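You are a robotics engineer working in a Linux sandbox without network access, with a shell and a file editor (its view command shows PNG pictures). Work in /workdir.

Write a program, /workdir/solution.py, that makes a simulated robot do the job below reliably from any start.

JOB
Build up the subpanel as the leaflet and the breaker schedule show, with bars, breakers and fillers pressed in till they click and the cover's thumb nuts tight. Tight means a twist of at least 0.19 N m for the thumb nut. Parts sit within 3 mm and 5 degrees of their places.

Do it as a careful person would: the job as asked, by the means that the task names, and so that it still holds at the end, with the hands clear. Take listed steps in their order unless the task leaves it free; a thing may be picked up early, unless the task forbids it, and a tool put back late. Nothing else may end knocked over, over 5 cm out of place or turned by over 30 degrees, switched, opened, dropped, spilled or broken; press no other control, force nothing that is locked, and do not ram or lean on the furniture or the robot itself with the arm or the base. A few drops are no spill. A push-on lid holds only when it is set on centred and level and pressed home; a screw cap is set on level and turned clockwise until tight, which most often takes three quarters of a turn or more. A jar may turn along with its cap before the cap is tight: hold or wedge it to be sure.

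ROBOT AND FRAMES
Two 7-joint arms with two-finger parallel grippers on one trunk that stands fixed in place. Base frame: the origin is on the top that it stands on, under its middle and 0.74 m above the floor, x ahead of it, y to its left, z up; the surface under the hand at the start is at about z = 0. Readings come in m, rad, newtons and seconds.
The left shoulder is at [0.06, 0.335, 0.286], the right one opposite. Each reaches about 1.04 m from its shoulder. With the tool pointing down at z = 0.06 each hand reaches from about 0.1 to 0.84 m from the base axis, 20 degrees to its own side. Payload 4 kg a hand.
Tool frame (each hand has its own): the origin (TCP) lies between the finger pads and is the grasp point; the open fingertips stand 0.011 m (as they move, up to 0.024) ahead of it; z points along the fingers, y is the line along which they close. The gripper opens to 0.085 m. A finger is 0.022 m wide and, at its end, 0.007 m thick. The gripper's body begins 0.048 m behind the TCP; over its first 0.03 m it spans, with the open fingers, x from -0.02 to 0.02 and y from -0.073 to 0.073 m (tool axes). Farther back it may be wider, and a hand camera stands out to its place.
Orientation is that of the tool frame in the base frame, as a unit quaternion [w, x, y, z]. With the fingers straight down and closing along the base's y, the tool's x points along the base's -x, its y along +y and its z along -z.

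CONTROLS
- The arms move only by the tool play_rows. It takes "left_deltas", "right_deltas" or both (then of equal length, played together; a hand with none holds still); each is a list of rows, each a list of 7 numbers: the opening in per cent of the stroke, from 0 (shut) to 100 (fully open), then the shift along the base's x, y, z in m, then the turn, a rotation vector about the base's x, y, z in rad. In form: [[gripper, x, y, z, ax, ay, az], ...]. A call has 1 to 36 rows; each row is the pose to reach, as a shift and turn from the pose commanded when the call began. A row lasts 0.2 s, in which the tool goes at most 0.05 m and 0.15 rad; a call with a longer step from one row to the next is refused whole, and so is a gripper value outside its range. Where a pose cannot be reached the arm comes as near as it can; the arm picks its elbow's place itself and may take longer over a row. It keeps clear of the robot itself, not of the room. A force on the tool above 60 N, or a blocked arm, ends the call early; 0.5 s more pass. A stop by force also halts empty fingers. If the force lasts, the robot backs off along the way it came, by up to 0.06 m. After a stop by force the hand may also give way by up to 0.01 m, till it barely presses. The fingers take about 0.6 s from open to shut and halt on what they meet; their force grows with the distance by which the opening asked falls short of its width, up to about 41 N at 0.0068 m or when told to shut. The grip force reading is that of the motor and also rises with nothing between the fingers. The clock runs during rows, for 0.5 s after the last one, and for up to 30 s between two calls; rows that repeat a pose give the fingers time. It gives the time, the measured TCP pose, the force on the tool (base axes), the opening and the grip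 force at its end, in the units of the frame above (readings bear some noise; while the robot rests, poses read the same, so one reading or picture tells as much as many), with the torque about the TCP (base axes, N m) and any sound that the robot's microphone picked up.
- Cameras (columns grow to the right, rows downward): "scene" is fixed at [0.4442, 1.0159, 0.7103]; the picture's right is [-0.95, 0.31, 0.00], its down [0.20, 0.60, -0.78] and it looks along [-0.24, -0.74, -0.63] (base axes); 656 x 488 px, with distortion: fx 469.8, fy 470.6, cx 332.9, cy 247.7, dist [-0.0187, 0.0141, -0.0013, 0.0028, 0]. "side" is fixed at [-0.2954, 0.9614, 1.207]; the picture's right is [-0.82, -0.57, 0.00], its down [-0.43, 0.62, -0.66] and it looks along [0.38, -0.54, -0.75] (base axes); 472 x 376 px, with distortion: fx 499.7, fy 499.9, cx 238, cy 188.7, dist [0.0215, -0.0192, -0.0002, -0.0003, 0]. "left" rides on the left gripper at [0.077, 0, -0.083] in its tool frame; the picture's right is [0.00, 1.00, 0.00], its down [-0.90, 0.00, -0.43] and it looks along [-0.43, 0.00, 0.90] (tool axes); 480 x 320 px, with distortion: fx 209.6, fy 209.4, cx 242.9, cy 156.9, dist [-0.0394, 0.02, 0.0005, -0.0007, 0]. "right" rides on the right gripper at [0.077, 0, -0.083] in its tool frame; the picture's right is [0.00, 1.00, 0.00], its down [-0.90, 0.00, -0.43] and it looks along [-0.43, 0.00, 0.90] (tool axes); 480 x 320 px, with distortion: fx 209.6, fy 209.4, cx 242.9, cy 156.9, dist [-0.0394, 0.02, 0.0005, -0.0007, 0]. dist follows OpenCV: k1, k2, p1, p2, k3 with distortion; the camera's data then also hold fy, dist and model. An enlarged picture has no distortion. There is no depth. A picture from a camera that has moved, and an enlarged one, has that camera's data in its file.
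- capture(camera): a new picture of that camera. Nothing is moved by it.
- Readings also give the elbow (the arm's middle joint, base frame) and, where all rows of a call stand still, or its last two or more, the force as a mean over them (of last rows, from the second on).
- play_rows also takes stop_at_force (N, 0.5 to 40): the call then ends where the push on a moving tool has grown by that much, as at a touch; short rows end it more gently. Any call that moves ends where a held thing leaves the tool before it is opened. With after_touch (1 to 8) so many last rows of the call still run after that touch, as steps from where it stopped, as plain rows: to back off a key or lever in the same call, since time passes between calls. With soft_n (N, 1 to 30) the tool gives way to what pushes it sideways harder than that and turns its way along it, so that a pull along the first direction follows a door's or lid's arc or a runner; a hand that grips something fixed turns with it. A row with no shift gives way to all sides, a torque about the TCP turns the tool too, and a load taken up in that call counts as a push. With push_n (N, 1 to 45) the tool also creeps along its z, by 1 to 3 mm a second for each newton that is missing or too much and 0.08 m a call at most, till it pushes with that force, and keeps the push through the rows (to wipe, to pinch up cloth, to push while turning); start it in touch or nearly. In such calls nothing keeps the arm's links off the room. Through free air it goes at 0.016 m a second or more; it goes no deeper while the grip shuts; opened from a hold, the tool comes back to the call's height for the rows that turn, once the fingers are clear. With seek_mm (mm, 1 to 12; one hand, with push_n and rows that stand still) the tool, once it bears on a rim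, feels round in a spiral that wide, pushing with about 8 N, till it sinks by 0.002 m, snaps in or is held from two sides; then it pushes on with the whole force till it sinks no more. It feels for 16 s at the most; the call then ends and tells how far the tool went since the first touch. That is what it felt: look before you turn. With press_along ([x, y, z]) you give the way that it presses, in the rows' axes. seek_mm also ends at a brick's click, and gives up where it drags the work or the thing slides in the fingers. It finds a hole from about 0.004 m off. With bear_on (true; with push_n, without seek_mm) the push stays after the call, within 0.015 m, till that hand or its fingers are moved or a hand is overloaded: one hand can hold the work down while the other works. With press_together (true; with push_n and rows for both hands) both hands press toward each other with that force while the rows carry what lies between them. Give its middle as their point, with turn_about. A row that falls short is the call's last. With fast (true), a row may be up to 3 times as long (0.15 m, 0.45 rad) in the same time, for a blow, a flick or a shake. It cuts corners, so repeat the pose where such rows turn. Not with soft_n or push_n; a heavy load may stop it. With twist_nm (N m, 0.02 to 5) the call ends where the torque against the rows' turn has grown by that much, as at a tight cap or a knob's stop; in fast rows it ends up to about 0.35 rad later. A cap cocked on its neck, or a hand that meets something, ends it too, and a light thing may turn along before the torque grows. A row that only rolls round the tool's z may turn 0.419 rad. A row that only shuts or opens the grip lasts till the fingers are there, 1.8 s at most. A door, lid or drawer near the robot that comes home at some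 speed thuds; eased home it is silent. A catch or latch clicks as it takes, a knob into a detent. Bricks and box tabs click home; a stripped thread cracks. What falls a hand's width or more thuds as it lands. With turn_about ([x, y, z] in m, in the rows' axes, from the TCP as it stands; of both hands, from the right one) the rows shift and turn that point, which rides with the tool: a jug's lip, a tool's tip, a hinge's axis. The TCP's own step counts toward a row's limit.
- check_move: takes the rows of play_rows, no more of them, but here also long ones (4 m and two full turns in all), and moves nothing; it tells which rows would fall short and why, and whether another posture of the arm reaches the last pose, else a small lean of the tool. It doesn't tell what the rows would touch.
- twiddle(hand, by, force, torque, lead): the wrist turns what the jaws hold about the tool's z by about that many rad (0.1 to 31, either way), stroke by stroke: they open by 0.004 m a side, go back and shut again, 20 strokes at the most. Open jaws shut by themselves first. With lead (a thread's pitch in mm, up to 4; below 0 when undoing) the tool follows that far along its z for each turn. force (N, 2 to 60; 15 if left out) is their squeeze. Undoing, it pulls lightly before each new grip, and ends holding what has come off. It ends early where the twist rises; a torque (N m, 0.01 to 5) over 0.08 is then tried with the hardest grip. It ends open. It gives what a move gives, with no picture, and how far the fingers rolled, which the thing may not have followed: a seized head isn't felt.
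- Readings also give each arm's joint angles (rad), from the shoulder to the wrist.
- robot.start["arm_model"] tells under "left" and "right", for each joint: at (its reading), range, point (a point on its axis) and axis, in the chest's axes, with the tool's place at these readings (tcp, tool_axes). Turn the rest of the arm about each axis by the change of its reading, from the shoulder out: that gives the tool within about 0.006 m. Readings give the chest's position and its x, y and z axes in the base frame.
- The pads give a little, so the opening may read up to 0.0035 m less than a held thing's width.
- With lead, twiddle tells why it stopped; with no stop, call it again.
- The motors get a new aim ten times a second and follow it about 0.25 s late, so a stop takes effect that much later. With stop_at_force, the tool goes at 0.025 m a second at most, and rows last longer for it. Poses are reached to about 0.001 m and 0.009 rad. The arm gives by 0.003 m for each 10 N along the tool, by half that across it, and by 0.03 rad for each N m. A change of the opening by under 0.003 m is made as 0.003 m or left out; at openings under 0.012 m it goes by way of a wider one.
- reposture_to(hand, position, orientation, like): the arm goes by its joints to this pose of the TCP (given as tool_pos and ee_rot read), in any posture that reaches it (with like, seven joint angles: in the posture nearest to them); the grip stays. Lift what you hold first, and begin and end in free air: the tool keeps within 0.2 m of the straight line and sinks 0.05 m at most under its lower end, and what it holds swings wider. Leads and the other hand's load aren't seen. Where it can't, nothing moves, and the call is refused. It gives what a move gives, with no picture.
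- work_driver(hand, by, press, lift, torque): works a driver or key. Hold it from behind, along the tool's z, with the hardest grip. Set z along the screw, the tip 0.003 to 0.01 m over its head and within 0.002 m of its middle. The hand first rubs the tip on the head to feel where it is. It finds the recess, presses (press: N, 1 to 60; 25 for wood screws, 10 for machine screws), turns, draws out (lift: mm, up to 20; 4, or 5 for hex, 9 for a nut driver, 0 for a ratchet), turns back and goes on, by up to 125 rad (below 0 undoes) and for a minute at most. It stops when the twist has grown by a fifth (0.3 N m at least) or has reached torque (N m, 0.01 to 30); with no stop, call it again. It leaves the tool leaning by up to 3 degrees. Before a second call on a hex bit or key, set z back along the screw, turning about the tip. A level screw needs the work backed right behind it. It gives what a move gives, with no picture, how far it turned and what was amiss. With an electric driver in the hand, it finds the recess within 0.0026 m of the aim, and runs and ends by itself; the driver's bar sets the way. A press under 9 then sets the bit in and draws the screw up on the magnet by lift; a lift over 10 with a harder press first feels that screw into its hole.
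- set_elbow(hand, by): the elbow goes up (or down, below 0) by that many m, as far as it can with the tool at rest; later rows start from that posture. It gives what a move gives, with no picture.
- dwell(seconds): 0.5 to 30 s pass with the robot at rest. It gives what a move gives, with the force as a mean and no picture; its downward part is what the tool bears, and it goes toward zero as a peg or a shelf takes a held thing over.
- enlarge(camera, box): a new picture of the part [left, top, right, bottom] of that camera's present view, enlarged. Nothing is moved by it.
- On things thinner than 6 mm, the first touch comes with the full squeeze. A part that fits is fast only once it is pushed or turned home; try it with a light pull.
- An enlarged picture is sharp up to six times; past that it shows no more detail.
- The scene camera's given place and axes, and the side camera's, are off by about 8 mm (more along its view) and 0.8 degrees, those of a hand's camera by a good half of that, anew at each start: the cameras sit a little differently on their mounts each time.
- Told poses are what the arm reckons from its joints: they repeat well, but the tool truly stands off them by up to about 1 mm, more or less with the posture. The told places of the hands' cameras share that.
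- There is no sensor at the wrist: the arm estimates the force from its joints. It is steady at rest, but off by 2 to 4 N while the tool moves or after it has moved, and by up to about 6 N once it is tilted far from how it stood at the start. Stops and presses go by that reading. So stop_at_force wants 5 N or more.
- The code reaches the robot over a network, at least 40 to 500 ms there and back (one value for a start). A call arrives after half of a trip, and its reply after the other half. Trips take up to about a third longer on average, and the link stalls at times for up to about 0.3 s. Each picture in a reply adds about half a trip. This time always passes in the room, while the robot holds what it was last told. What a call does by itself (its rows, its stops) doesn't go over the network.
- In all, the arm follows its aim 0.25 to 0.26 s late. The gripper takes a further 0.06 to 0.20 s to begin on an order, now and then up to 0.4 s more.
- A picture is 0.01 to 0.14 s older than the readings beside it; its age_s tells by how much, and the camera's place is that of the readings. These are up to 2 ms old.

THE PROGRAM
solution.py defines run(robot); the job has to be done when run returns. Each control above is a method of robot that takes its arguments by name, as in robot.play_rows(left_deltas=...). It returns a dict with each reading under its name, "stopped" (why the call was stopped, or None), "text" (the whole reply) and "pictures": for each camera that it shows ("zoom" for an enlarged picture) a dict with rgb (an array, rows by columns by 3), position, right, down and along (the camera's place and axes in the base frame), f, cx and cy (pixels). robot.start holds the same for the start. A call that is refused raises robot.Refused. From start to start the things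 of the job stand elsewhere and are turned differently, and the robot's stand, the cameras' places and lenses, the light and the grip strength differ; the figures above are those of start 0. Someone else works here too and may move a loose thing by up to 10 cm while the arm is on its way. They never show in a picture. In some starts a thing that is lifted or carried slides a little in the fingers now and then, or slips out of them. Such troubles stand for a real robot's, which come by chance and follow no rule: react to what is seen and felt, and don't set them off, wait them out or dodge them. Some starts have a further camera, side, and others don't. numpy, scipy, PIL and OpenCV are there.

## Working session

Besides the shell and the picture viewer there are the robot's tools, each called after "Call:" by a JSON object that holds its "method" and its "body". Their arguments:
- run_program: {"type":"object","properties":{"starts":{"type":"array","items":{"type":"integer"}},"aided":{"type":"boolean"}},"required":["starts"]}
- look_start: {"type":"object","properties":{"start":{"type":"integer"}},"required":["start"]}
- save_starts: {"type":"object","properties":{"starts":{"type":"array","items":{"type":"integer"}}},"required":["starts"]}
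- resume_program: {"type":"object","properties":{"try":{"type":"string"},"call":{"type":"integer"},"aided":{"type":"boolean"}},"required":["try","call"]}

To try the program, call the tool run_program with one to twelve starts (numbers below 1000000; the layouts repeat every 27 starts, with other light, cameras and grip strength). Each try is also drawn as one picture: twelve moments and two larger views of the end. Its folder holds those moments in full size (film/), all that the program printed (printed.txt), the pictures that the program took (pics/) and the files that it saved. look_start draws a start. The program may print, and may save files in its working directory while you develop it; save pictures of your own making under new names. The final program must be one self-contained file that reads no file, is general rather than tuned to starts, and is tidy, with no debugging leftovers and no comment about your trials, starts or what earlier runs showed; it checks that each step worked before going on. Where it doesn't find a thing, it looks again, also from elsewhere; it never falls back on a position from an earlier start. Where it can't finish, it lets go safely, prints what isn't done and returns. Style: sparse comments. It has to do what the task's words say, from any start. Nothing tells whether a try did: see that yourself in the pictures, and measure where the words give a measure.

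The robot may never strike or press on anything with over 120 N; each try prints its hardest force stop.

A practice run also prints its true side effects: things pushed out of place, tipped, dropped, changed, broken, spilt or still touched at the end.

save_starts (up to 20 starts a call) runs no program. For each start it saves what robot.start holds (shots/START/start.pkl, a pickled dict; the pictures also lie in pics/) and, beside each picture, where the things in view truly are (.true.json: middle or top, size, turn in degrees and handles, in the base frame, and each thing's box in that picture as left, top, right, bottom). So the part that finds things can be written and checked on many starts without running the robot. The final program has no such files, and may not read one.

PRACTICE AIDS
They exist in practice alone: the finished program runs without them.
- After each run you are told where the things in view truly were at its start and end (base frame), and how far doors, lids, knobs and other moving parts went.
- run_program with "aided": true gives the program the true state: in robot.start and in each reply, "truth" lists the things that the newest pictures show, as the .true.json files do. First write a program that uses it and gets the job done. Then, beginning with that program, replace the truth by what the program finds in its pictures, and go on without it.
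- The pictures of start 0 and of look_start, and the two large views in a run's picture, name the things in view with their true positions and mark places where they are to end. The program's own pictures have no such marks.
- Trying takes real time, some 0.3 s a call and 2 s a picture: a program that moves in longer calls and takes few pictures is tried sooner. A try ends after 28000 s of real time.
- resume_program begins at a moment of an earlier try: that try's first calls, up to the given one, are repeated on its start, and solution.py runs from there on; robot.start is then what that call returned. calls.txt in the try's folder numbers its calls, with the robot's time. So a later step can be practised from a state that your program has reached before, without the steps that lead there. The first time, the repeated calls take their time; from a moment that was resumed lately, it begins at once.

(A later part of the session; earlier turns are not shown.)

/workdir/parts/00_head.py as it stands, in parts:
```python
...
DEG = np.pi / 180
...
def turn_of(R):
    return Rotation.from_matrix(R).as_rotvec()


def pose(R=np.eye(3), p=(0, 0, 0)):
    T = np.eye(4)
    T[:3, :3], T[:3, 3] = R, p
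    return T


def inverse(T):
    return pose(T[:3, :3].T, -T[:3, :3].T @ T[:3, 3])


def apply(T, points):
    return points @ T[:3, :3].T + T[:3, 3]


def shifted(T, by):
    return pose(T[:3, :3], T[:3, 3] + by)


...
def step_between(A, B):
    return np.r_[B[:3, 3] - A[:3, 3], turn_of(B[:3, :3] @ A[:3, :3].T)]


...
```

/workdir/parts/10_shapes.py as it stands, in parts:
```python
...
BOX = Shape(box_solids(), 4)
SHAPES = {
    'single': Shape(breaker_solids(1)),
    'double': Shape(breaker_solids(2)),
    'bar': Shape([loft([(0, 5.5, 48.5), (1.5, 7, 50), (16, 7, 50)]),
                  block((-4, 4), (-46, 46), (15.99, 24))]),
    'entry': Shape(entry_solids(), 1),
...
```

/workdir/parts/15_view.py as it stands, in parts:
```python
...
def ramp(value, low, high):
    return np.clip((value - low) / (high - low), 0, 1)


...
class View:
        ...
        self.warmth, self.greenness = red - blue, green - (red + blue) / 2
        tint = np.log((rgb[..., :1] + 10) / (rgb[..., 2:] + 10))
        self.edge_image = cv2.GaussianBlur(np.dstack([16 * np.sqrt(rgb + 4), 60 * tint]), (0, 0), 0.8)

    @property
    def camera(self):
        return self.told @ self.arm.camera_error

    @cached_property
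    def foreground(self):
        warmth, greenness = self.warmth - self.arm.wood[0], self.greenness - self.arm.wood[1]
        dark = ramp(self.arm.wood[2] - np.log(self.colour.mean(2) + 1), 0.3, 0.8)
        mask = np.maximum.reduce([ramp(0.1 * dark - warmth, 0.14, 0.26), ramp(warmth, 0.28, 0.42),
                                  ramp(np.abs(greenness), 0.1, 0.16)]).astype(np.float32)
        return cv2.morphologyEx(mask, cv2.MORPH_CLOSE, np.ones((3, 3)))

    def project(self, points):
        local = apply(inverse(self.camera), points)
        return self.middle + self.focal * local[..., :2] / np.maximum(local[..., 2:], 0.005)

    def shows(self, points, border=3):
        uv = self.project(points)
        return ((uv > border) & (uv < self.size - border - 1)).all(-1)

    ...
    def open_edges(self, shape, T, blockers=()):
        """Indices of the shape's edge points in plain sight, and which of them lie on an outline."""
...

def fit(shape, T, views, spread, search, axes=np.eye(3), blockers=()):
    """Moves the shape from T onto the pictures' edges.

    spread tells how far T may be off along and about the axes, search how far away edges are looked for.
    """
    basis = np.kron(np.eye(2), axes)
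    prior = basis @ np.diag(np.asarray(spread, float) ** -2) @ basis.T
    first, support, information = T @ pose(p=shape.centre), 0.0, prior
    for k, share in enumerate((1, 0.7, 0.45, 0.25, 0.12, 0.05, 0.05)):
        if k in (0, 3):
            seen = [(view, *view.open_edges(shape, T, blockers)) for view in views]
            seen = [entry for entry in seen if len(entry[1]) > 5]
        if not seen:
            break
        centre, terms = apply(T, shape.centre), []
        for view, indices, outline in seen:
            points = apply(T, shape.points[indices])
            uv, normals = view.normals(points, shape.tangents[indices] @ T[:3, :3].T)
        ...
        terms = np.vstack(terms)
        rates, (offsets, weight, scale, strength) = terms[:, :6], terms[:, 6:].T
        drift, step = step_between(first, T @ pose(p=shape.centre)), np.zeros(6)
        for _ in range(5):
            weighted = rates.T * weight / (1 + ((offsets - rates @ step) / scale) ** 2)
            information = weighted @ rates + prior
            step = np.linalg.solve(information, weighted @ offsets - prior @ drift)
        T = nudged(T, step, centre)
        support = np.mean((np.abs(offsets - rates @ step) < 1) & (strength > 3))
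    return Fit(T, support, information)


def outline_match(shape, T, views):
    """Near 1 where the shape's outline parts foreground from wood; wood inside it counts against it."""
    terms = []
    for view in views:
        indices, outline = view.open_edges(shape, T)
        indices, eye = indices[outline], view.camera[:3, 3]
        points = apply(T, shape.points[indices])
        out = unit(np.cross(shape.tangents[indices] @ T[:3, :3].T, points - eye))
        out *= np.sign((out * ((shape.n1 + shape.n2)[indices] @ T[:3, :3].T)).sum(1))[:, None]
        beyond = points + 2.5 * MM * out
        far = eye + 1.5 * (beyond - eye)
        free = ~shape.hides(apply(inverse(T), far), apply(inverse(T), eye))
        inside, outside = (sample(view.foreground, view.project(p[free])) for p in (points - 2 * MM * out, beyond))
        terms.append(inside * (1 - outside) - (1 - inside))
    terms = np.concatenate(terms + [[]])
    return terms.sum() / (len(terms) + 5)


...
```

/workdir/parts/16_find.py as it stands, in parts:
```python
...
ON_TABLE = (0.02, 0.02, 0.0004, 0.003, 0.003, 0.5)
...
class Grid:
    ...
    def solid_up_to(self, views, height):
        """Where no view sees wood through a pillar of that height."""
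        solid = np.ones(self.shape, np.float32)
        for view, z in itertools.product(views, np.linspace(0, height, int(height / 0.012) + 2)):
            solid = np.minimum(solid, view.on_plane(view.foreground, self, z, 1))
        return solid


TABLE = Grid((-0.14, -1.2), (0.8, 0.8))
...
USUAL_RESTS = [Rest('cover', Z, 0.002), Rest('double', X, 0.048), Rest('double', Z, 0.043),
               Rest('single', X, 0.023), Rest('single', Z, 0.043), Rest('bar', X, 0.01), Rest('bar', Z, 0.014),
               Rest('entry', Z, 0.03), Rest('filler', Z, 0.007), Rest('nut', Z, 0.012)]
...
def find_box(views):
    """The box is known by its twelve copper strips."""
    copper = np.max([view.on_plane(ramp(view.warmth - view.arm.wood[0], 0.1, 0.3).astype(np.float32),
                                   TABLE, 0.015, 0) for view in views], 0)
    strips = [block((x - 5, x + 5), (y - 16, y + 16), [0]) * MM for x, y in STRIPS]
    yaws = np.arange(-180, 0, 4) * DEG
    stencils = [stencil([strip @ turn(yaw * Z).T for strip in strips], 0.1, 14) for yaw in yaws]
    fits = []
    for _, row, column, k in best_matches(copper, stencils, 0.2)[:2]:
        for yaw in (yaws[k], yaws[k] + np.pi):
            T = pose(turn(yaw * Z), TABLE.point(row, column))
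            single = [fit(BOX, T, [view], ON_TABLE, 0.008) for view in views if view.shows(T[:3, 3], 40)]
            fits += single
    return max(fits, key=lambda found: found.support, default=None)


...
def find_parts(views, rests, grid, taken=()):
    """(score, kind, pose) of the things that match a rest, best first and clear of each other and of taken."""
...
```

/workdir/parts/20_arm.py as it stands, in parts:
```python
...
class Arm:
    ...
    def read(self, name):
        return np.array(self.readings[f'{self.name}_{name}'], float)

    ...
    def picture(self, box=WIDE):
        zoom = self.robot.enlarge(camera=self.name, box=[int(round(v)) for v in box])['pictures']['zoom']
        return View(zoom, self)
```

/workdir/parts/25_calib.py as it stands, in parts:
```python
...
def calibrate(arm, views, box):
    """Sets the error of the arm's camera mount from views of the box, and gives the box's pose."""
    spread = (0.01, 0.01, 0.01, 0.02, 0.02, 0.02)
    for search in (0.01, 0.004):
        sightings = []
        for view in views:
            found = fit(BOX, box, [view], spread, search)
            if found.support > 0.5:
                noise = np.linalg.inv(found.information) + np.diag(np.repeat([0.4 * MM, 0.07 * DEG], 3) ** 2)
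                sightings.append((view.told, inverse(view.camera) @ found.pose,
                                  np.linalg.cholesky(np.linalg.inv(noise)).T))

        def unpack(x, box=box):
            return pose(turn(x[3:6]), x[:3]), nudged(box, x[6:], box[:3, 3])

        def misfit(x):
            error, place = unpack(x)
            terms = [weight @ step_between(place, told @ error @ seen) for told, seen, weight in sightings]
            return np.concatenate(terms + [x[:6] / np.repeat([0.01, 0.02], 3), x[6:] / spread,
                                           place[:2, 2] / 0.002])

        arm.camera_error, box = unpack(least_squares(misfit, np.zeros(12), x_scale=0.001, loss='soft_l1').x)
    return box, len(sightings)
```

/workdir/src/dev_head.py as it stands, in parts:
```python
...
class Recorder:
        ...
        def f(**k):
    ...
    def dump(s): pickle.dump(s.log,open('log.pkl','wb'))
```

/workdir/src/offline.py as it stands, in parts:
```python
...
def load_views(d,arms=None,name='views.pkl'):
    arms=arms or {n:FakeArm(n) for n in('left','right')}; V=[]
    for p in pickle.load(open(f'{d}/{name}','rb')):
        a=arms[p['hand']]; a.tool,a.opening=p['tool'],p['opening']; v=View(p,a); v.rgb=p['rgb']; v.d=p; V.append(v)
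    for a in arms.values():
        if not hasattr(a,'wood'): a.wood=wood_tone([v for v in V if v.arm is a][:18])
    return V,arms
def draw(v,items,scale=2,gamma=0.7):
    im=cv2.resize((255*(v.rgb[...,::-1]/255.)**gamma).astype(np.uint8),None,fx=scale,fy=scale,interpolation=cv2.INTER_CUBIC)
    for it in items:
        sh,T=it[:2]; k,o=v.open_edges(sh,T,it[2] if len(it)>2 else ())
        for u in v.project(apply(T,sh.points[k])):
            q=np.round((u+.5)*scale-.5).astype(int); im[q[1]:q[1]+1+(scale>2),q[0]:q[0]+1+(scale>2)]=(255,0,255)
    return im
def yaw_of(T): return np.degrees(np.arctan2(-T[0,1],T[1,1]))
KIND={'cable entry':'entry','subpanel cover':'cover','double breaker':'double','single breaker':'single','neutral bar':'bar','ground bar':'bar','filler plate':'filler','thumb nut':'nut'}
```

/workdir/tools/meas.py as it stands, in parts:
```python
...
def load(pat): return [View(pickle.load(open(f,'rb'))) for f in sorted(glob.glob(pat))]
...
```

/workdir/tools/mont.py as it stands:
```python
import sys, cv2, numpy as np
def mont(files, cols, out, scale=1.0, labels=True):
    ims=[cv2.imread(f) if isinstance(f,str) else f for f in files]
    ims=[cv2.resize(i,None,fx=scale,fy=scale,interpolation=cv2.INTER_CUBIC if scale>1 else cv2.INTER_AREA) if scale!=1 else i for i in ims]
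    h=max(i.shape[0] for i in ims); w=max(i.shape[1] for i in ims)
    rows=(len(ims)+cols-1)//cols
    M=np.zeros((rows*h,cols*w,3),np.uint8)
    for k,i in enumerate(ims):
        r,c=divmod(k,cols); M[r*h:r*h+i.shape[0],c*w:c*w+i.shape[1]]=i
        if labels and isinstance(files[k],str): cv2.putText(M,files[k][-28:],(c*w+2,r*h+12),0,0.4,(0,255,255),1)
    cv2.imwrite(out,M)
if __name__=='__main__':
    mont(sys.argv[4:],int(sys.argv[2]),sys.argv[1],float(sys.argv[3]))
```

Call:
{"method": "run_program", "body": {"starts": [0,1,2,3,4,5], "aided": true}}

```text
start 0: the program ran to its end; ended at 146 s after 61 calls; force stops 0; side effects: none; picture: runs/010_start0/film.png
truly, at the start (base frame, m): cable entry middle [0.186, 0.512, 0.017], turned 34.0 degrees; cable entry middle [0.36, 0.561, 0.017], turned -59.0 degrees; subpanel cover middle [0.378, 0.378, 0.016], turned 174.0 degrees; double breaker middle [0.291, -0.302, 0.025], turned -112.0 degrees; single breaker middle [0.317, -0.181, 0.012], turned 3.0 degrees; single breaker middle [0.163, 0.063, 0.012], turned 106.0 degrees; single breaker middle [0.397, -0.086, 0.012], turned 85.0 degrees; single breaker middle [0.5, -0.319, 0.012], turned -124.0 degrees; double breaker middle [0.421, -0.249, 0.025], turned -90.0 degrees; single breaker middle [0.072, -0.096, 0.012], turned -169.0 degrees; single breaker middle [0.554, -0.161, 0.012], turned 35.0 degrees; neutral bar middle [0.119, 0.215, 0.007], turned 105.0 degrees; ground bar middle [0.501, -0.04, 0.007], turned 150.0 degrees; filler plate middle [0.101, -0.238, 0.012], turned 63.0 degrees; thumb nut middle [0.168, -0.025, 0.008], turned -75.0 degrees; filler plate middle [0.297, -0.087, 0.012], turned 96.0 degrees
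truly, at the end (base frame, m): cable entry middle [0.186, 0.512, 0.017], turned 34.0 degrees; cable entry middle [0.36, 0.561, 0.017], turned -59.0 degrees; subpanel cover middle [0.378, 0.378, 0.016], turned 174.0 degrees; double breaker middle [0.291, -0.302, 0.025], turned -112.0 degrees; single breaker middle [0.317, -0.181, 0.012], turned 3.0 degrees; single breaker middle [0.163, 0.063, 0.012], turned 106.0 degrees; single breaker middle [0.397, -0.086, 0.012], turned 85.0 degrees; single breaker middle [0.5, -0.319, 0.012], turned -124.0 degrees; double breaker middle [0.421, -0.249, 0.025], turned -90.0 degrees; single breaker middle [0.072, -0.096, 0.012], turned -169.0 degrees; single breaker middle [0.554, -0.161, 0.012], turned 35.0 degrees; neutral bar middle [0.119, 0.215, 0.007], turned 105.0 degrees; ground bar middle [0.501, -0.04, 0.007], turned 150.0 degrees; filler plate middle [0.101, -0.238, 0.012], turned 63.0 degrees; thumb nut middle [0.168, -0.025, 0.008], turned -75.0 degrees; filler plate middle [0.297, -0.087, 0.012], turned 96.0 degrees
l 6 6 [318.96 120.25   0.94] -90.01 [ 0.02 -0.06]
r 6 6 [320.05 121.13  -0.55] -89.83 [ 0.03 -0.02]

start 1: the program ran to its end; ended at 147 s after 63 calls; force stops 0; side effects: none; picture: runs/010_start1/film.png
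truly, at the start (base frame, m): cable entry middle [0.214, 0.184, 0.017], turned -180.0 degrees; cable entry middle [0.172, 0.271, 0.017], turned 20.0 degrees; subpanel cover middle [0.406, 0.214, 0.016], turned 178.0 degrees; double breaker middle [0.144, -0.221, 0.025], turned 124.0 degrees; single breaker middle [0.094, -0.436, 0.012], turned 99.0 degrees; single breaker middle [0.292, -0.347, 0.012], turned 70.0 degrees; single breaker middle [0.254, -0.511, 0.012], turned 25.0 degrees; single breaker middle [0.514, -0.383, 0.012], turned -126.0 degrees; double breaker middle [0.452, -0.291, 0.036], turned -90.0 degrees; single breaker middle [0.566, -0.488, 0.012], turned 89.0 degrees; single breaker middle [0.496, -0.033, 0.012], turned 151.0 degrees; neutral bar middle [0.106, 0.067, 0.007], turned 54.0 degrees; ground bar middle [0.105, -0.06, 0.007], turned -149.0 degrees; filler plate middle [0.385, -0.41, 0.012], turned 3.0 degrees; thumb nut middle [0.489, -0.186, 0.008], turned -28.0 degrees; filler plate middle [0.412, -0.474, 0.012], turned -72.0 degrees
truly, at the end (base frame, m): cable entry middle [0.214, 0.184, 0.017], turned -180.0 degrees; cable entry middle [0.172, 0.271, 0.017], turned 20.0 degrees; subpanel cover middle [0.406, 0.214, 0.016], turned 178.0 degrees; double breaker middle [0.144, -0.221, 0.025], turned 124.0 degrees; single breaker middle [0.094, -0.436, 0.012], turned 99.0 degrees; single breaker middle [0.292, -0.347, 0.012], turned 70.0 degrees; single breaker middle [0.254, -0.511, 0.012], turned 25.0 degrees; single breaker middle [0.514, -0.383, 0.012], turned -126.0 degrees; double breaker middle [0.452, -0.291, 0.036], turned -90.0 degrees; single breaker middle [0.566, -0.488, 0.012], turned 89.0 degrees; single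 breaker middle [0.496, -0.033, 0.012], turned 151.0 degrees; neutral bar middle [0.106, 0.067, 0.007], turned 54.0 degrees; ground bar middle [0.105, -0.06, 0.007], turned -149.0 degrees; filler plate middle [0.385, -0.41, 0.012], turned 3.0 degrees; thumb nut middle [0.489, -0.186, 0.008], turned -28.0 degrees; filler plate middle [0.412, -0.474, 0.012], turned -72.0 degrees
l 6 5 [318.83 -82.61  -1.71] -90.03 [ 0.17 -0.07]
r 6 4 [324.52 -81.84   0.06] -89.97 [ 0.06 -0.01]

start 2: the program ran to its end; ended at 149 s after 73 calls; force stops 0; side effects: none; picture: runs/010_start2/film.png
truly, at the start (base frame, m): cable entry middle [0.283, 0.05, 0.017], turned -165.0 degrees; cable entry middle [0.079, -0.161, 0.017], turned -77.0 degrees; subpanel cover middle [0.386, -0.112, 0.016], turned -180.0 degrees; double breaker middle [0.365, -0.858, 0.025], turned 150.0 degrees; single breaker middle [0.415, -0.632, 0.012], turned 68.0 degrees; single breaker middle [0.488, -0.309, 0.012], turned 41.0 degrees; single breaker middle [0.533, -0.809, 0.012], turned 139.0 degrees; single breaker middle [0.231, -0.753, 0.012], turned -96.0 degrees; double breaker middle [0.543, -0.668, 0.025], turned -109.0 degrees; single breaker middle [0.484, -0.495, 0.012], turned -1.0 degrees; single breaker middle [0.077, -0.536, 0.012], turned 66.0 degrees; neutral bar middle [0.178, 0.038, 0.007], turned 125.0 degrees; ground bar middle [0.155, -0.324, 0.007], turned 6.0 degrees; filler plate middle [0.306, -0.617, 0.012], turned -118.0 degrees; thumb nut middle [0.514, -0.588, 0.008], turned 132.0 degrees; filler plate middle [0.118, -0.83, 0.012], turned -145.0 degrees
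truly, at the end (base frame, m): cable entry middle [0.283, 0.05, 0.017], turned -165.0 degrees; cable entry middle [0.079, -0.161, 0.017], turned -77.0 degrees; subpanel cover middle [0.386, -0.112, 0.016], turned -180.0 degrees; double breaker middle [0.365, -0.858, 0.025], turned 150.0 degrees; single breaker middle [0.415, -0.632, 0.012], turned 68.0 degrees; single breaker middle [0.488, -0.309, 0.012], turned 41.0 degrees; single breaker middle [0.533, -0.809, 0.012], turned 139.0 degrees; single breaker middle [0.231, -0.753, 0.012], turned -96.0 degrees; double breaker middle [0.543, -0.668, 0.025], turned -109.0 degrees; single breaker middle [0.484, -0.495, 0.012], turned -1.0 degrees; single breaker middle [0.077, -0.536, 0.012], turned 66.0 degrees; neutral bar middle [0.178, 0.038, 0.007], turned 125.0 degrees; ground bar middle [0.155, -0.324, 0.007], turned 6.0 degrees; filler plate middle [0.306, -0.617, 0.012], turned -118.0 degrees; thumb nut middle [0.514, -0.588, 0.008], turned 132.0 degrees; filler plate middle [0.118, -0.83, 0.012], turned -145.0 degrees
l 6 5 [ 319.67 -373.52    3.75] -89.97 [0.12 0.19]
r 6 2 [ 315.45 -360.39    3.73] -91.69 [-0.01  0.02]

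start 3: the program ran to its end; ended at 155 s after 76 calls; force stops 0; side effects: none; picture: runs/010_start3/film.png
truly, at the start (base frame, m): cable entry middle [0.249, 0.039, 0.017], turned 7.0 degrees; cable entry middle [0.394, 0.007, 0.017], turned -35.0 degrees; subpanel cover middle [0.353, -0.16, 0.016], turned -180.0 degrees; double breaker middle [0.236, -0.775, 0.025], turned -171.0 degrees; single breaker middle [0.349, -0.787, 0.012], turned 5.0 degrees; single breaker middle [0.097, -0.668, 0.012], turned 136.0 degrees; single breaker middle [0.006, -0.848, 0.012], turned 171.0 degrees; single breaker middle [0.081, -0.472, 0.012], turned 87.0 degrees; double breaker middle [0.213, -0.662, 0.025], turned -54.0 degrees; single breaker middle [0.44, -0.548, 0.012], turned 122.0 degrees; single breaker middle [0.446, -0.325, 0.012], turned 5.0 degrees; neutral bar middle [0.039, -0.138, 0.007], turned 11.0 degrees; ground bar middle [0.353, -0.641, 0.007], turned 105.0 degrees; filler plate middle [0.452, -0.849, 0.012], turned 71.0 degrees; thumb nut middle [0.038, -0.769, 0.008], turned -37.0 degrees; filler plate middle [0.272, -0.867, 0.012], turned -118.0 degrees
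truly, at the end (base frame, m): cable entry middle [0.249, 0.039, 0.017], turned 7.0 degrees; cable entry middle [0.394, 0.007, 0.017], turned -35.0 degrees; subpanel cover middle [0.353, -0.16, 0.016], turned -180.0 degrees; double breaker middle [0.236, -0.775, 0.025], turned -171.0 degrees; single breaker middle [0.349, -0.787, 0.012], turned 5.0 degrees; single breaker middle [0.097, -0.668, 0.012], turned 136.0 degrees; single breaker middle [0.006, -0.848, 0.012], turned 171.0 degrees; single breaker middle [0.081, -0.472, 0.012], turned 87.0 degrees; double breaker middle [0.213, -0.662, 0.025], turned -54.0 degrees; single breaker middle [0.44, -0.548, 0.012], turned 122.0 degrees; single breaker middle [0.446, -0.325, 0.012], turned 5.0 degrees; neutral bar middle [0.039, -0.138, 0.007], turned 11.0 degrees; ground bar middle [0.353, -0.641, 0.007], turned 105.0 degrees; filler plate middle [0.452, -0.849, 0.012], turned 71.0 degrees; thumb nut middle [0.038, -0.769, 0.008], turned -37.0 degrees; filler plate middle [0.272, -0.867, 0.012], turned -118.0 degrees
l 6 6 [ 268.93 -438.2     0.79] -90.57 [-0.08  0.01]
r 6 6 [ 269.89 -429.82   -0.66] -90.02 [-0.01  0.04]

start 4: the program ran to its end; ended at 178 s after 77 calls; force stops 0; side effects: none; picture: runs/010_start4/film.png
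truly, at the start (base frame, m): cable entry middle [0.074, -0.116, 0.017], turned -57.0 degrees; cable entry middle [0.161, -0.264, 0.017], turned 75.0 degrees; subpanel cover middle [0.371, -0.223, 0.016], turned -93.0 degrees; double breaker middle [0.323, -0.71, 0.025], turned -74.0 degrees; single breaker middle [0.065, -0.894, 0.012], turned 93.0 degrees; single breaker middle [0.212, -0.86, 0.012], turned -5.0 degrees; single breaker middle [0.602, -0.877, 0.012], turned 62.0 degrees; single breaker middle [0.046, -0.671, 0.012], turned -19.0 degrees; double breaker middle [0.486, -0.804, 0.036], turned -98.0 degrees; single breaker middle [0.41, -0.919, 0.012], turned -35.0 degrees; single breaker middle [0.478, -0.549, 0.012], turned 158.0 degrees; neutral bar middle [0.151, -0.478, 0.007], turned -9.0 degrees; ground bar middle [0.163, -0.652, 0.007], turned -9.0 degrees; filler plate middle [0.472, -0.651, 0.012], turned 131.0 degrees; thumb nut middle [0.383, -0.808, 0.008], turned 5.0 degrees; filler plate middle [0.31, -0.798, 0.012], turned 178.0 degrees
truly, at the end (base frame, m): cable entry middle [0.074, -0.116, 0.017], turned -57.0 degrees; cable entry middle [0.161, -0.264, 0.017], turned 75.0 degrees; subpanel cover middle [0.371, -0.223, 0.016], turned -93.0 degrees; double breaker middle [0.323, -0.71, 0.025], turned -74.0 degrees; single breaker middle [0.065, -0.894, 0.012], turned 93.0 degrees; single breaker middle [0.212, -0.86, 0.012], turned -5.0 degrees; single breaker middle [0.602, -0.877, 0.012], turned 62.0 degrees; single breaker middle [0.046, -0.671, 0.012], turned -19.0 degrees; double breaker middle [0.486, -0.804, 0.036], turned -98.0 degrees; single breaker middle [0.41, -0.919, 0.012], turned -35.0 degrees; single breaker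 middle [0.478, -0.549, 0.012], turned 158.0 degrees; neutral bar middle [0.151, -0.478, 0.007], turned -9.0 degrees; ground bar middle [0.163, -0.652, 0.007], turned -9.0 degrees; filler plate middle [0.472, -0.651, 0.012], turned 131.0 degrees; thumb nut middle [0.383, -0.808, 0.008], turned 5.0 degrees; filler plate middle [0.31, -0.798, 0.012], turned 178.0 degrees
l 6 6 [ 319.93 -530.71   -2.31] -89.91 [-0.01 -0.08]
r 6 6 [ 320.17 -531.62    0.68] -89.92 [-0.03 -0.06]

start 5: the program ran to its end; ended at 191 s after 78 calls; force stops 0; side effects: none; picture: runs/010_start5/film.png
truly, at the start (base frame, m): cable entry middle [0.165, -0.282, 0.017], turned -172.0 degrees; cable entry middle [0.152, -0.235, 0.017], turned 152.0 degrees; subpanel cover middle [0.372, -0.126, 0.016], turned -180.0 degrees; double breaker middle [0.113, -0.829, 0.025], turned 27.0 degrees; single breaker middle [0.137, -0.631, 0.012], turned -81.0 degrees; single breaker middle [0.16, -0.504, 0.012], turned -166.0 degrees; single breaker middle [0.378, -0.732, 0.012], turned 87.0 degrees; single breaker middle [0.27, -0.62, 0.012], turned 64.0 degrees; double breaker middle [0.029, -0.549, 0.025], turned -26.0 degrees; single breaker middle [0.427, -0.639, 0.012], turned 76.0 degrees; single breaker middle [0.495, -0.583, 0.012], turned 126.0 degrees; neutral bar middle [0.073, -0.085, 0.007], turned 177.0 degrees; ground bar middle [0.454, -0.823, 0.007], turned 121.0 degrees; filler plate middle [0.478, -0.416, 0.012], turned 85.0 degrees; thumb nut middle [0.181, -0.418, 0.008], turned -21.0 degrees; filler plate middle [0.362, -0.818, 0.012], turned -148.0 degrees
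truly, at the end (base frame, m): cable entry middle [0.165, -0.282, 0.017], turned -172.0 degrees; cable entry middle [0.152, -0.235, 0.017], turned 152.0 degrees; subpanel cover middle [0.372, -0.126, 0.016], turned -180.0 degrees; double breaker middle [0.113, -0.829, 0.025], turned 27.0 degrees; single breaker middle [0.137, -0.631, 0.012], turned -81.0 degrees; single breaker middle [0.16, -0.504, 0.012], turned -166.0 degrees; single breaker middle [0.378, -0.732, 0.012], turned 87.0 degrees; single breaker middle [0.27, -0.62, 0.012], turned 64.0 degrees; double breaker middle [0.029, -0.549, 0.025], turned -26.0 degrees; single breaker middle [0.427, -0.639, 0.012], turned 76.0 degrees; single breaker middle [0.495, -0.583, 0.012], turned 126.0 degrees; neutral bar middle [0.073, -0.085, 0.007], turned 177.0 degrees; ground bar middle [0.454, -0.823, 0.007], turned 121.0 degrees; filler plate middle [0.478, -0.416, 0.012], turned 85.0 degrees; thumb nut middle [0.181, -0.418, 0.008], turned -21.0 degrees; filler plate middle [0.362, -0.818, 0.012], turned -148.0 degrees
l 6 6 [ 320.   -379.26    0.01] -89.95 [ 0.1  -0.09]
r 6 6 [ 320.62 -379.64   -0.44] -89.97 [-0.04 -0.01]
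```

```bash
cd /workdir; cat > src/t2.py <<'E'
exec(open('/workdir/src/offline.py').read())
ims=[]
for d in sys.argv[1:]:
    V,arms=load_views(d); C,_=load_views(d,arms,'cal.pkl')
    b=find_box(V); print(d,'box',b.pose[:3,3]*1000,yaw_of(b.pose),b.support)
    for a in arms.values():
        cs=[v for v in C if v.arm is a]
        F=[fit(BOX,b.pose,[v],(0.01,0.01,0.01,0.02,0.02,0.02),0.01) for v in cs]
        print([round(f.support,2) for f in F]); ims+=[draw(v,[(BOX,f.pose)],1,0.6) for v,f in zip(cs,F)]
mont(ims,4,'v/a.png')
E
python3 src/t2.py runs/010_start2
```

```text
runs/010_start2 box [ 315.54 -370.35    2.47] -89.83847060911593 0.8892703862660944
[np.float64(0.52), np.float64(0.67), np.float64(0.86), np.float64(0.5), np.float64(0.6), np.float64(0.6)]
[np.float64(0.48), np.float64(0.5), np.float64(0.47), np.float64(0.34), np.float64(0.52), np.float64(0.5)]
```

View /workdir/v/a.png

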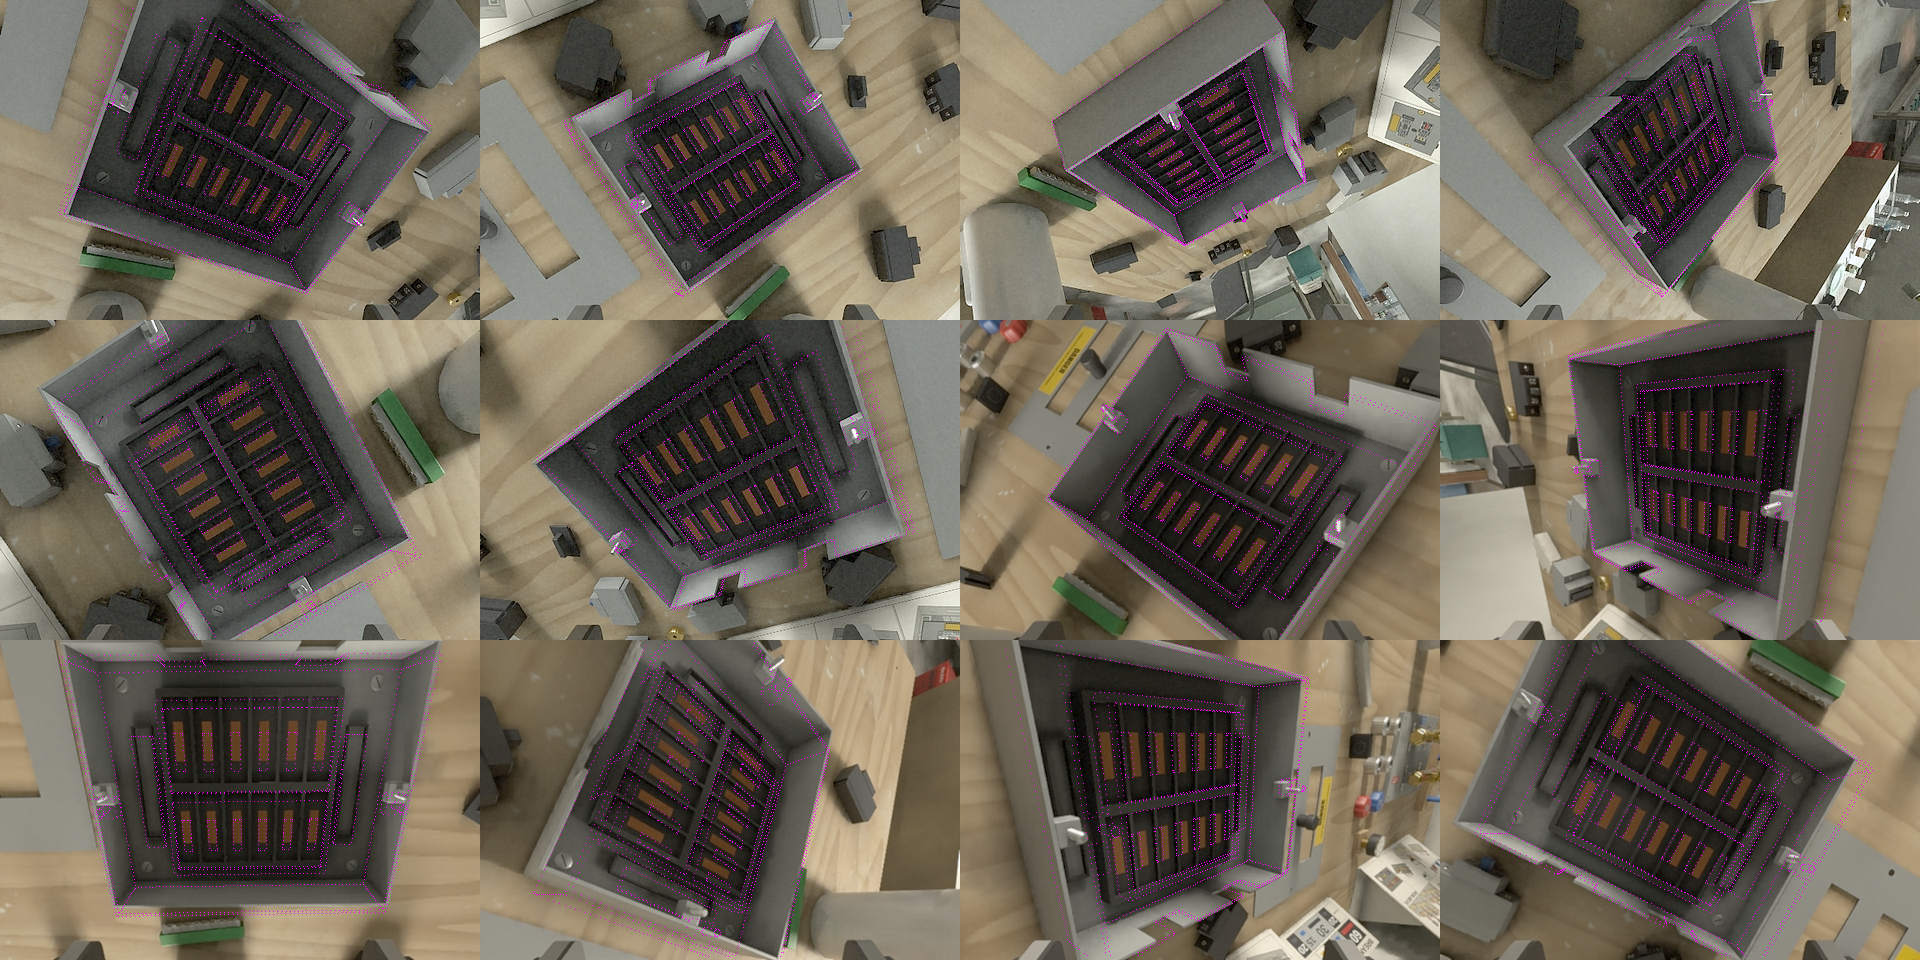

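```bash
cd /workdir; python3 - <<'E'
s=open('parts/15_view.py').read()
s=s.replace('''    def project(self, points):''','''    @cached_property
    def slopes(self):
        """How well an edge across each of eight directions is borne out near each pixel."""
        du, dv = (cv2.Sobel(self.edge_image, -1, *order) / 8 for order in ((1, 0), (0, 1)))
        return np.array([cv2.GaussianBlur(ramp(np.linalg.norm(du * np.cos(a) + dv * np.sin(a), axis=2), 2, 14),
                                          (0, 0), 1.5) for a in np.arange(8, dtype=np.float32) * np.pi / 8])

    def project(self, points):''')
s=s.replace('''def outline_match(''','''def search_fit(shape, T, view, spread, reach, axes=np.eye(3), blockers=()):
    """A fit for when T may be off by up to reach: it is begun from the best shifts in the picture."""
    indices, _ = view.open_edges(shape, T, blockers)
    uv, normals = view.normals(apply(T, shape.points[indices]), shape.tangents[indices] @ T[:3, :3].T)
    directions = np.round(np.arctan2(normals[:, 1], normals[:, 0]) * 8 / np.pi).astype(int) % 8
    pixel = apply(inverse(view.camera), apply(T, shape.centre))[2] / view.focal
    steps = np.linspace(-reach, reach, 25) / pixel
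    shifts = np.stack(np.meshgrid(steps, steps), -1)
    u, v = np.moveaxis(np.clip(np.round(uv + shifts[:, :, None]).astype(int), 0, view.size - 1), -1, 0)
    scores = view.slopes[directions, v, u].sum(2)
    peaks = scores == cv2.dilate(scores, np.ones((3, 3)))
    moves = shifts[peaks][np.argsort(-scores[peaks])[:3]] * pixel @ view.camera[:3, :2].T
    return max((fit(shape, T, [view], spread, 0.003, axes, blockers, move) for move in moves),
               key=lambda found: found.support)


def outline_match(''')
s=s.replace("axes=np.eye(3), blockers=()):\n    \"\"\"Moves the shape from T","axes=np.eye(3), blockers=(), lead=0):\n    \"\"\"Moves the shape from T")
s=s.replace('''    first, support, information = T @ pose(p=shape.centre), 0.0, prior
''','''    first, support, information = T @ pose(p=shape.centre), 0.0, prior
    T = shifted(T, lead)
''')
s=s.replace("support = np.mean((np.abs(offsets - rates @ step) < 1) & (strength > 3))","support = float(np.mean((np.abs(offsets - rates @ step) < 0.8) * ramp(strength, 2, 5)))")
open('parts/15_view.py','w').write(s)
s=open('parts/25_calib.py').read()
s=s.replace("for search in (0.01, 0.004):","for reach in (0.022, 0.006):").replace("found = fit(BOX, box, [view], spread, search)","found = search_fit(BOX, box, view, spread, reach)")
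open('parts/25_calib.py','w').write(s)
s=open('parts/16_find.py').read()
s=s.replace('''            single = [fit(BOX, T, [view], ON_TABLE, 0.008) for view in views if view.shows(T[:3, 3], 40)]
            fits += single
''','''            nearest = min(views, key=lambda view: np.linalg.norm(view.project(T[:3, 3]) - view.size / 2))
            fits.append(search_fit(BOX, T, nearest, (0.02, 0.02, 0.005, 0.01, 0.01, 0.1), 0.02))
''')
s=s.replace("yaws = np.arange(-180, 0, 4) * DEG","yaws = np.arange(-180, 0, 5) * DEG")
open('parts/16_find.py','w').write(s)
E
cat > src/t2.py <<'E'
exec(open('/workdir/src/offline.py').read())
for d in sys.argv[1:]:
    V,arms=load_views(d); C,_=load_views(d,arms,'cal.pkl'); t=time.time()
    b=find_box(V); print(d,'box',b.pose[:3,3]*1000,round(yaw_of(b.pose),2),round(b.support,2),round(time.time()-t,1)); out={}
    for a in arms.values():
        cs=[v for v in C if v.arm is a]; t=time.time()
        box,n=calibrate(a,cs,b.pose); t=time.time()-t; out[a.name]=(a.camera_error,box)
        F=[fit(BOX,box,[v],(0.01,0.01,0.01,0.02,0.02,0.02),0.003) for v in cs]
        print(' ',a.name[0],n,round(t,1),box[:3,3]*1000,round(yaw_of(box),2),a.camera_error[:3,3]*1000,np.degrees(turn_of(a.camera_error[:3,:3])),np.array([f.support for f in F]),np.array([np.linalg.norm(step_between(box,f.pose)[:3])*1000 for f in F]))
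    pickle.dump(out,open(d+'/out.pkl','wb'))
E
python3 src/t2.py runs/010_start*
```

```text
runs/010_start0 box [315.96 119.19   1.78] -90.12 0.82 4.3
  l 6 3.2 [318.96 120.25   0.94] -90.01 [0.56 1.02 2.21] [ 0.11 -0.43 -0.31] [0.84 0.84 0.84 0.81 0.83 0.86] [0.49 0.42 0.56 0.59 0.71 0.44]
  r 6 3.4 [320.05 121.13  -0.55] -89.83 [-0.1  -0.97  7.26] [ 0.01  0.07 -0.44] [0.8  0.76 0.73 0.8  0.81 0.82] [0.16 0.51 0.38 0.12 0.31 0.5 ]
runs/010_start1 box [315.54 -74.1   -5.74] -90.4 0.8 4.2
  l 6 3.8 [319.45 -81.38   0.77] -90.28 [-4.45 -2.52 -0.81] [0.62 0.05 0.04] [0.78 0.75 0.77 0.79 0.76 0.74] [0.33 0.2  0.18 0.14 0.44 0.3 ]
  r 6 4.0 [319.82 -79.19  -0.49] -90.12 [ 2.05  4.89 -2.8 ] [-0.36  0.34 -0.08] [0.84 0.82 0.8  0.81 0.8  0.82] [0.16 0.22 0.28 0.26 0.2  0.22]
runs/010_start2 box [ 315.99 -370.45    4.44] -89.81 0.82 5.4
  l 6 3.3 [ 319.33 -381.51    1.27] -89.88 [ 0.18  2.38 -0.28] [-0.29  0.12 -0.01] [0.85 0.86 0.82 0.82 0.88 0.78] [0.44 0.49 0.45 0.43 0.27 0.15]
  r 6 3.4 [ 320.05 -379.27   -0.36] -90.04 [3.52 6.92 8.05] [0.11 0.01 0.28] [0.8  0.79 0.8  0.8  0.8  0.79] [0.33 0.11 0.23 0.3  0.09 0.24]
runs/010_start3 box [ 269.25 -437.11   -3.12] -89.79 0.71 4.0
  l 6 3.8 [ 268.87 -429.68    0.84] -89.91 [ 1.93 -2.59  0.43] [ 0.39  0.1  -0.55] [0.82 0.84 0.79 0.79 0.83 0.84] [0.16 0.18 0.38 0.14 0.17 0.19]
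  r 6 3.1 [ 269.92 -429.61   -0.43] -89.93 [ 0.04 -4.7  -5.69] [ 0.08 -0.06  0.14] [0.63 0.66 0.68 0.66 0.67 0.66] [0.75 1.   0.23 1.56 0.78 0.46]
runs/010_start4 box [ 314.83 -523.48    3.53] -90.44 0.83 3.8
  l 6 3.3 [ 319.93 -529.77   -0.8 ] -89.91 [-0.98 -1.11 -2.84] [-0.    0.26 -0.06] [0.86 0.86 0.87 0.85 0.86 0.84] [0.14 0.1  0.16 0.25 0.14 0.19]
  r 6 3.3 [ 320.37 -529.46    0.53] -89.98 [7.37 1.39 4.61] [-0.31 -0.14 -0.57] [0.79 0.81 0.83 0.82 0.83 0.83] [0.46 0.77 0.54 0.5  0.34 0.37]
runs/010_start5 box [ 316.74 -377.85    1.49] -90.38 0.87 3.7
  l 6 3.3 [ 320.   -379.26    0.01] -89.95 [ 3.08 -1.58 -6.41] [-0.01  0.13  0.14] [0.68 0.75 0.72 0.77 0.72 0.75] [0.46 0.26 0.36 0.14 0.2  0.37]
  r 6 3.2 [ 320.62 -379.64   -0.43] -89.97 [-0.56 -1.    1.88] [-0.17  0.58 -0.18] [0.85 0.81 0.8  0.83 0.8  0.84] [0.4  0.23 0.32 0.19 0.29 0.25]
```

```bash
cd /workdir; cat >> src/offline.py <<'E'
def load_run(d):
    V,arms=load_views(d); out=pickle.load(open(d+'/out.pkl','rb'))
    for n,a in arms.items(): a.camera_error,a.box=out[n]
    return V,arms,pickle.load(open(d+'/start.pkl','rb'))
E
cat > src/t1.py <<'E'
exec(open('/workdir/src/offline.py').read())
ims=[]
for d in sys.argv[1:]:
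    V,arms,st=load_run(d); truth=st['truth']
    t=time.time(); F=find_parts(V,USUAL_RESTS,TABLE,[(BOX,arms['right'].box)]); t=time.time()-t
    good=[];bad=[];left=list(truth)
    for sc,k,T in F:
        c=apply(T,SHAPES[k].centre); m=min(truth,key=lambda q:np.linalg.norm(np.array(q['centre'])-c)); e=np.linalg.norm(c-m['centre'])*1000
        dy=(yaw_of(T)-m['yaw']+90)%180-90
        if KIND[m['name']]==k and e<6 and (abs(dy)<6 or k=='nut'): good.append('%s%.2f(%.0f)'%(k[0],sc,e)); left.remove(m)
        else: bad.append('%s %.2f %s'%(k,sc,(c*1000).round()))
    print(d,round(t,1),' '.join(good)); print('   EXTRA',bad); print('   MISSED',[(m['name'],m['centre']) for m in left])
    ims.append((TABLE.solid_up_to(V,0.007)*255).astype(np.uint8)[...,None].repeat(3,2))
mont(ims[:6],2,'v/a.png',0.9)
E
python3 src/t1.py runs/010_start*
```

```text
runs/010_start0 28.7 c1.18(1) s1.12(1) s1.11(1) d1.02(1) b1.01(2) s0.98(2) s0.97(2) n0.96(1) f0.95(2) f0.93(2) e0.91(1) b0.89(1) s0.83(2) d0.77(1) s0.74(1) e0.67(1)
   EXTRA ['single 0.63 [569. 292.  36.]', 'single 0.63 [569. 758.  35.]', 'bar 0.56 [270. 787.  11.]', 'bar 0.56 [579. 443.  12.]', 'bar 0.54 [358. 787.  11.]', 'single 0.52 [569. 130.  35.]', 'bar 0.49 [570. -38.   7.]', 'single 0.49 [658. 559.  35.]', 'bar 0.45 [608. 318.   7.]', 'bar 0.41 [605. 391.   7.]', 'bar 0.38 [608. -76.   7.]', 'bar 0.33 [692. -82.  12.]', 'double 0.30 [ 78. 333.  25.]']
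   MISSED []
runs/010_start1 29.2 c1.14(2) s1.12(1) d1.10(1) s1.05(2) s1.05(1) f1.05(1) f0.98(2) b0.96(1) n0.90(1) b0.85(1) s0.83(0) e0.68(1) s0.65(2) d0.60(2) s0.30(2)
   EXTRA ['single 0.68 [646. 340.  35.]', 'single 0.66 [570.  89.  35.]', 'single 0.57 [571. 559.  35.]', 'single 0.46 [569. -28.  36.]', 'bar 0.43 [ 694. -282.   12.]', 'bar 0.38 [ 567. -240.   12.]']
   MISSED [('cable entry', [0.214, 0.184, 0.017])]
runs/010_start2 29.1 s1.17(1) s1.13(0) d1.12(0) d1.05(1) c0.99(1) f0.97(2) f0.94(2) s0.94(1) b0.92(2) n0.75(2) s0.67(1) b0.63(1) s0.46(1)
   EXTRA ['nut 0.88 [ 265. -857.    7.]', 'double 0.64 [ 582. -551.   35.]', 'single 0.64 [571. 257.  35.]', 'single 0.61 [571. 568.  35.]', 'bar 0.53 [398. 329.   7.]', 'bar 0.49 [229. 548.  11.]', 'bar 0.49 [399. 548.   7.]', 'double 0.45 [583. 419.  35.]', 'single 0.43 [ 631. -120.   36.]', 'bar 0.43 [399. 452.   7.]', 'bar 0.43 [ 608. -176.   12.]', 'filler 0.40 [581. 628.  12.]', 'bar 0.35 [609. 224.  12.]', 'bar 0.32 [327. 587.   6.]']
   MISSED [('cable entry', [0.283, 0.05, 0.017]), ('cable entry', [0.079, -0.161, 0.017]), ('single breaker', [0.077, -0.536, 0.012])]
runs/010_start3 30.0 c1.16(0) b1.05(1) s1.01(1) f0.98(2) s0.97(1) d0.91(1) s0.90(2) f0.84(2) e0.82(1) b0.77(1) s0.62(0) d0.62(2) s0.60(1) e0.57(0) s0.48(1)
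   EXTRA ['single 0.61 [ 519. -257.   35.]', 'single 0.52 [518. 208.  35.]', 'bar 0.51 [ 520. -590.    7.]', 'bar 0.50 [346. 499.   7.]', 'bar 0.49 [ 519. -381.    8.]', 'bar 0.48 [346. 398.   8.]', 'single 0.48 [518. 552.  35.]', 'bar 0.46 [219. 236.  11.]', 'bar 0.45 [ 573. -162.   12.]', 'bar 0.42 [513. 485.  12.]', 'bar 0.33 [599. 174.  12.]']
   MISSED [('thumb nut', [0.038, -0.769, 0.008])]
runs/010_start4 29.9 d1.24(1) c1.20(1) s1.14(1) s1.12(2) f1.12(1) s1.04(1) n0.98(1) b0.94(2) b0.92(1) f0.91(2) s0.81(1) s0.81(1) s0.79(2) e0.75(1) e0.67(1) d0.60(2)
   EXTRA ['nut 0.87 [ 305. -895.    8.]', 'double 0.63 [ 568. -706.   36.]', 'single 0.62 [569. 111.  35.]', 'single 0.56 [569. 421.  35.]', 'bar 0.55 [ 572. -222.    7.]', 'bar 0.54 [231. 180.   6.]', 'bar 0.53 [232. 401.   6.]', 'bar 0.52 [398. 181.   6.]', 'bar 0.52 [402. 401.  10.]', 'filler 0.49 [579. 480.  11.]', 'bar 0.37 [666. -70.   7.]']
   MISSED []
runs/010_start5 30.2 c1.18(1) f1.13(2) d1.12(1) s1.11(1) s1.10(1) b1.09(2) s1.04(1) f1.03(2) s0.93(1) b0.83(1) d0.83(1) s0.81(1) e0.77(1) e0.68(1) s0.57(1)
   EXTRA ['nut 0.68 [ 205. -766.    7.]', 'bar 0.63 [ 607. -584.   13.]', 'single 0.63 [568. 258.  36.]', 'double 0.62 [ 583. -552.   35.]', 'single 0.55 [569. 570.  35.]', 'bar 0.51 [402. 426.  11.]', 'bar 0.50 [397. 330.   7.]', 'bar 0.49 [402. 550.  11.]', 'single 0.49 [ 570. -287.   35.]', 'filler 0.43 [740. 152.  11.]', 'bar 0.41 [297. 588.   6.]', 'bar 0.41 [565. 485.  12.]', 'double 0.39 [581. 425.  35.]', 'filler 0.38 [579. 630.  11.]', 'bar 0.35 [ 653. -130.    7.]', 'bar 0.33 [607. 227.  12.]']
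   MISSED [('thumb nut', [0.181, -0.418, 0.008])]
```

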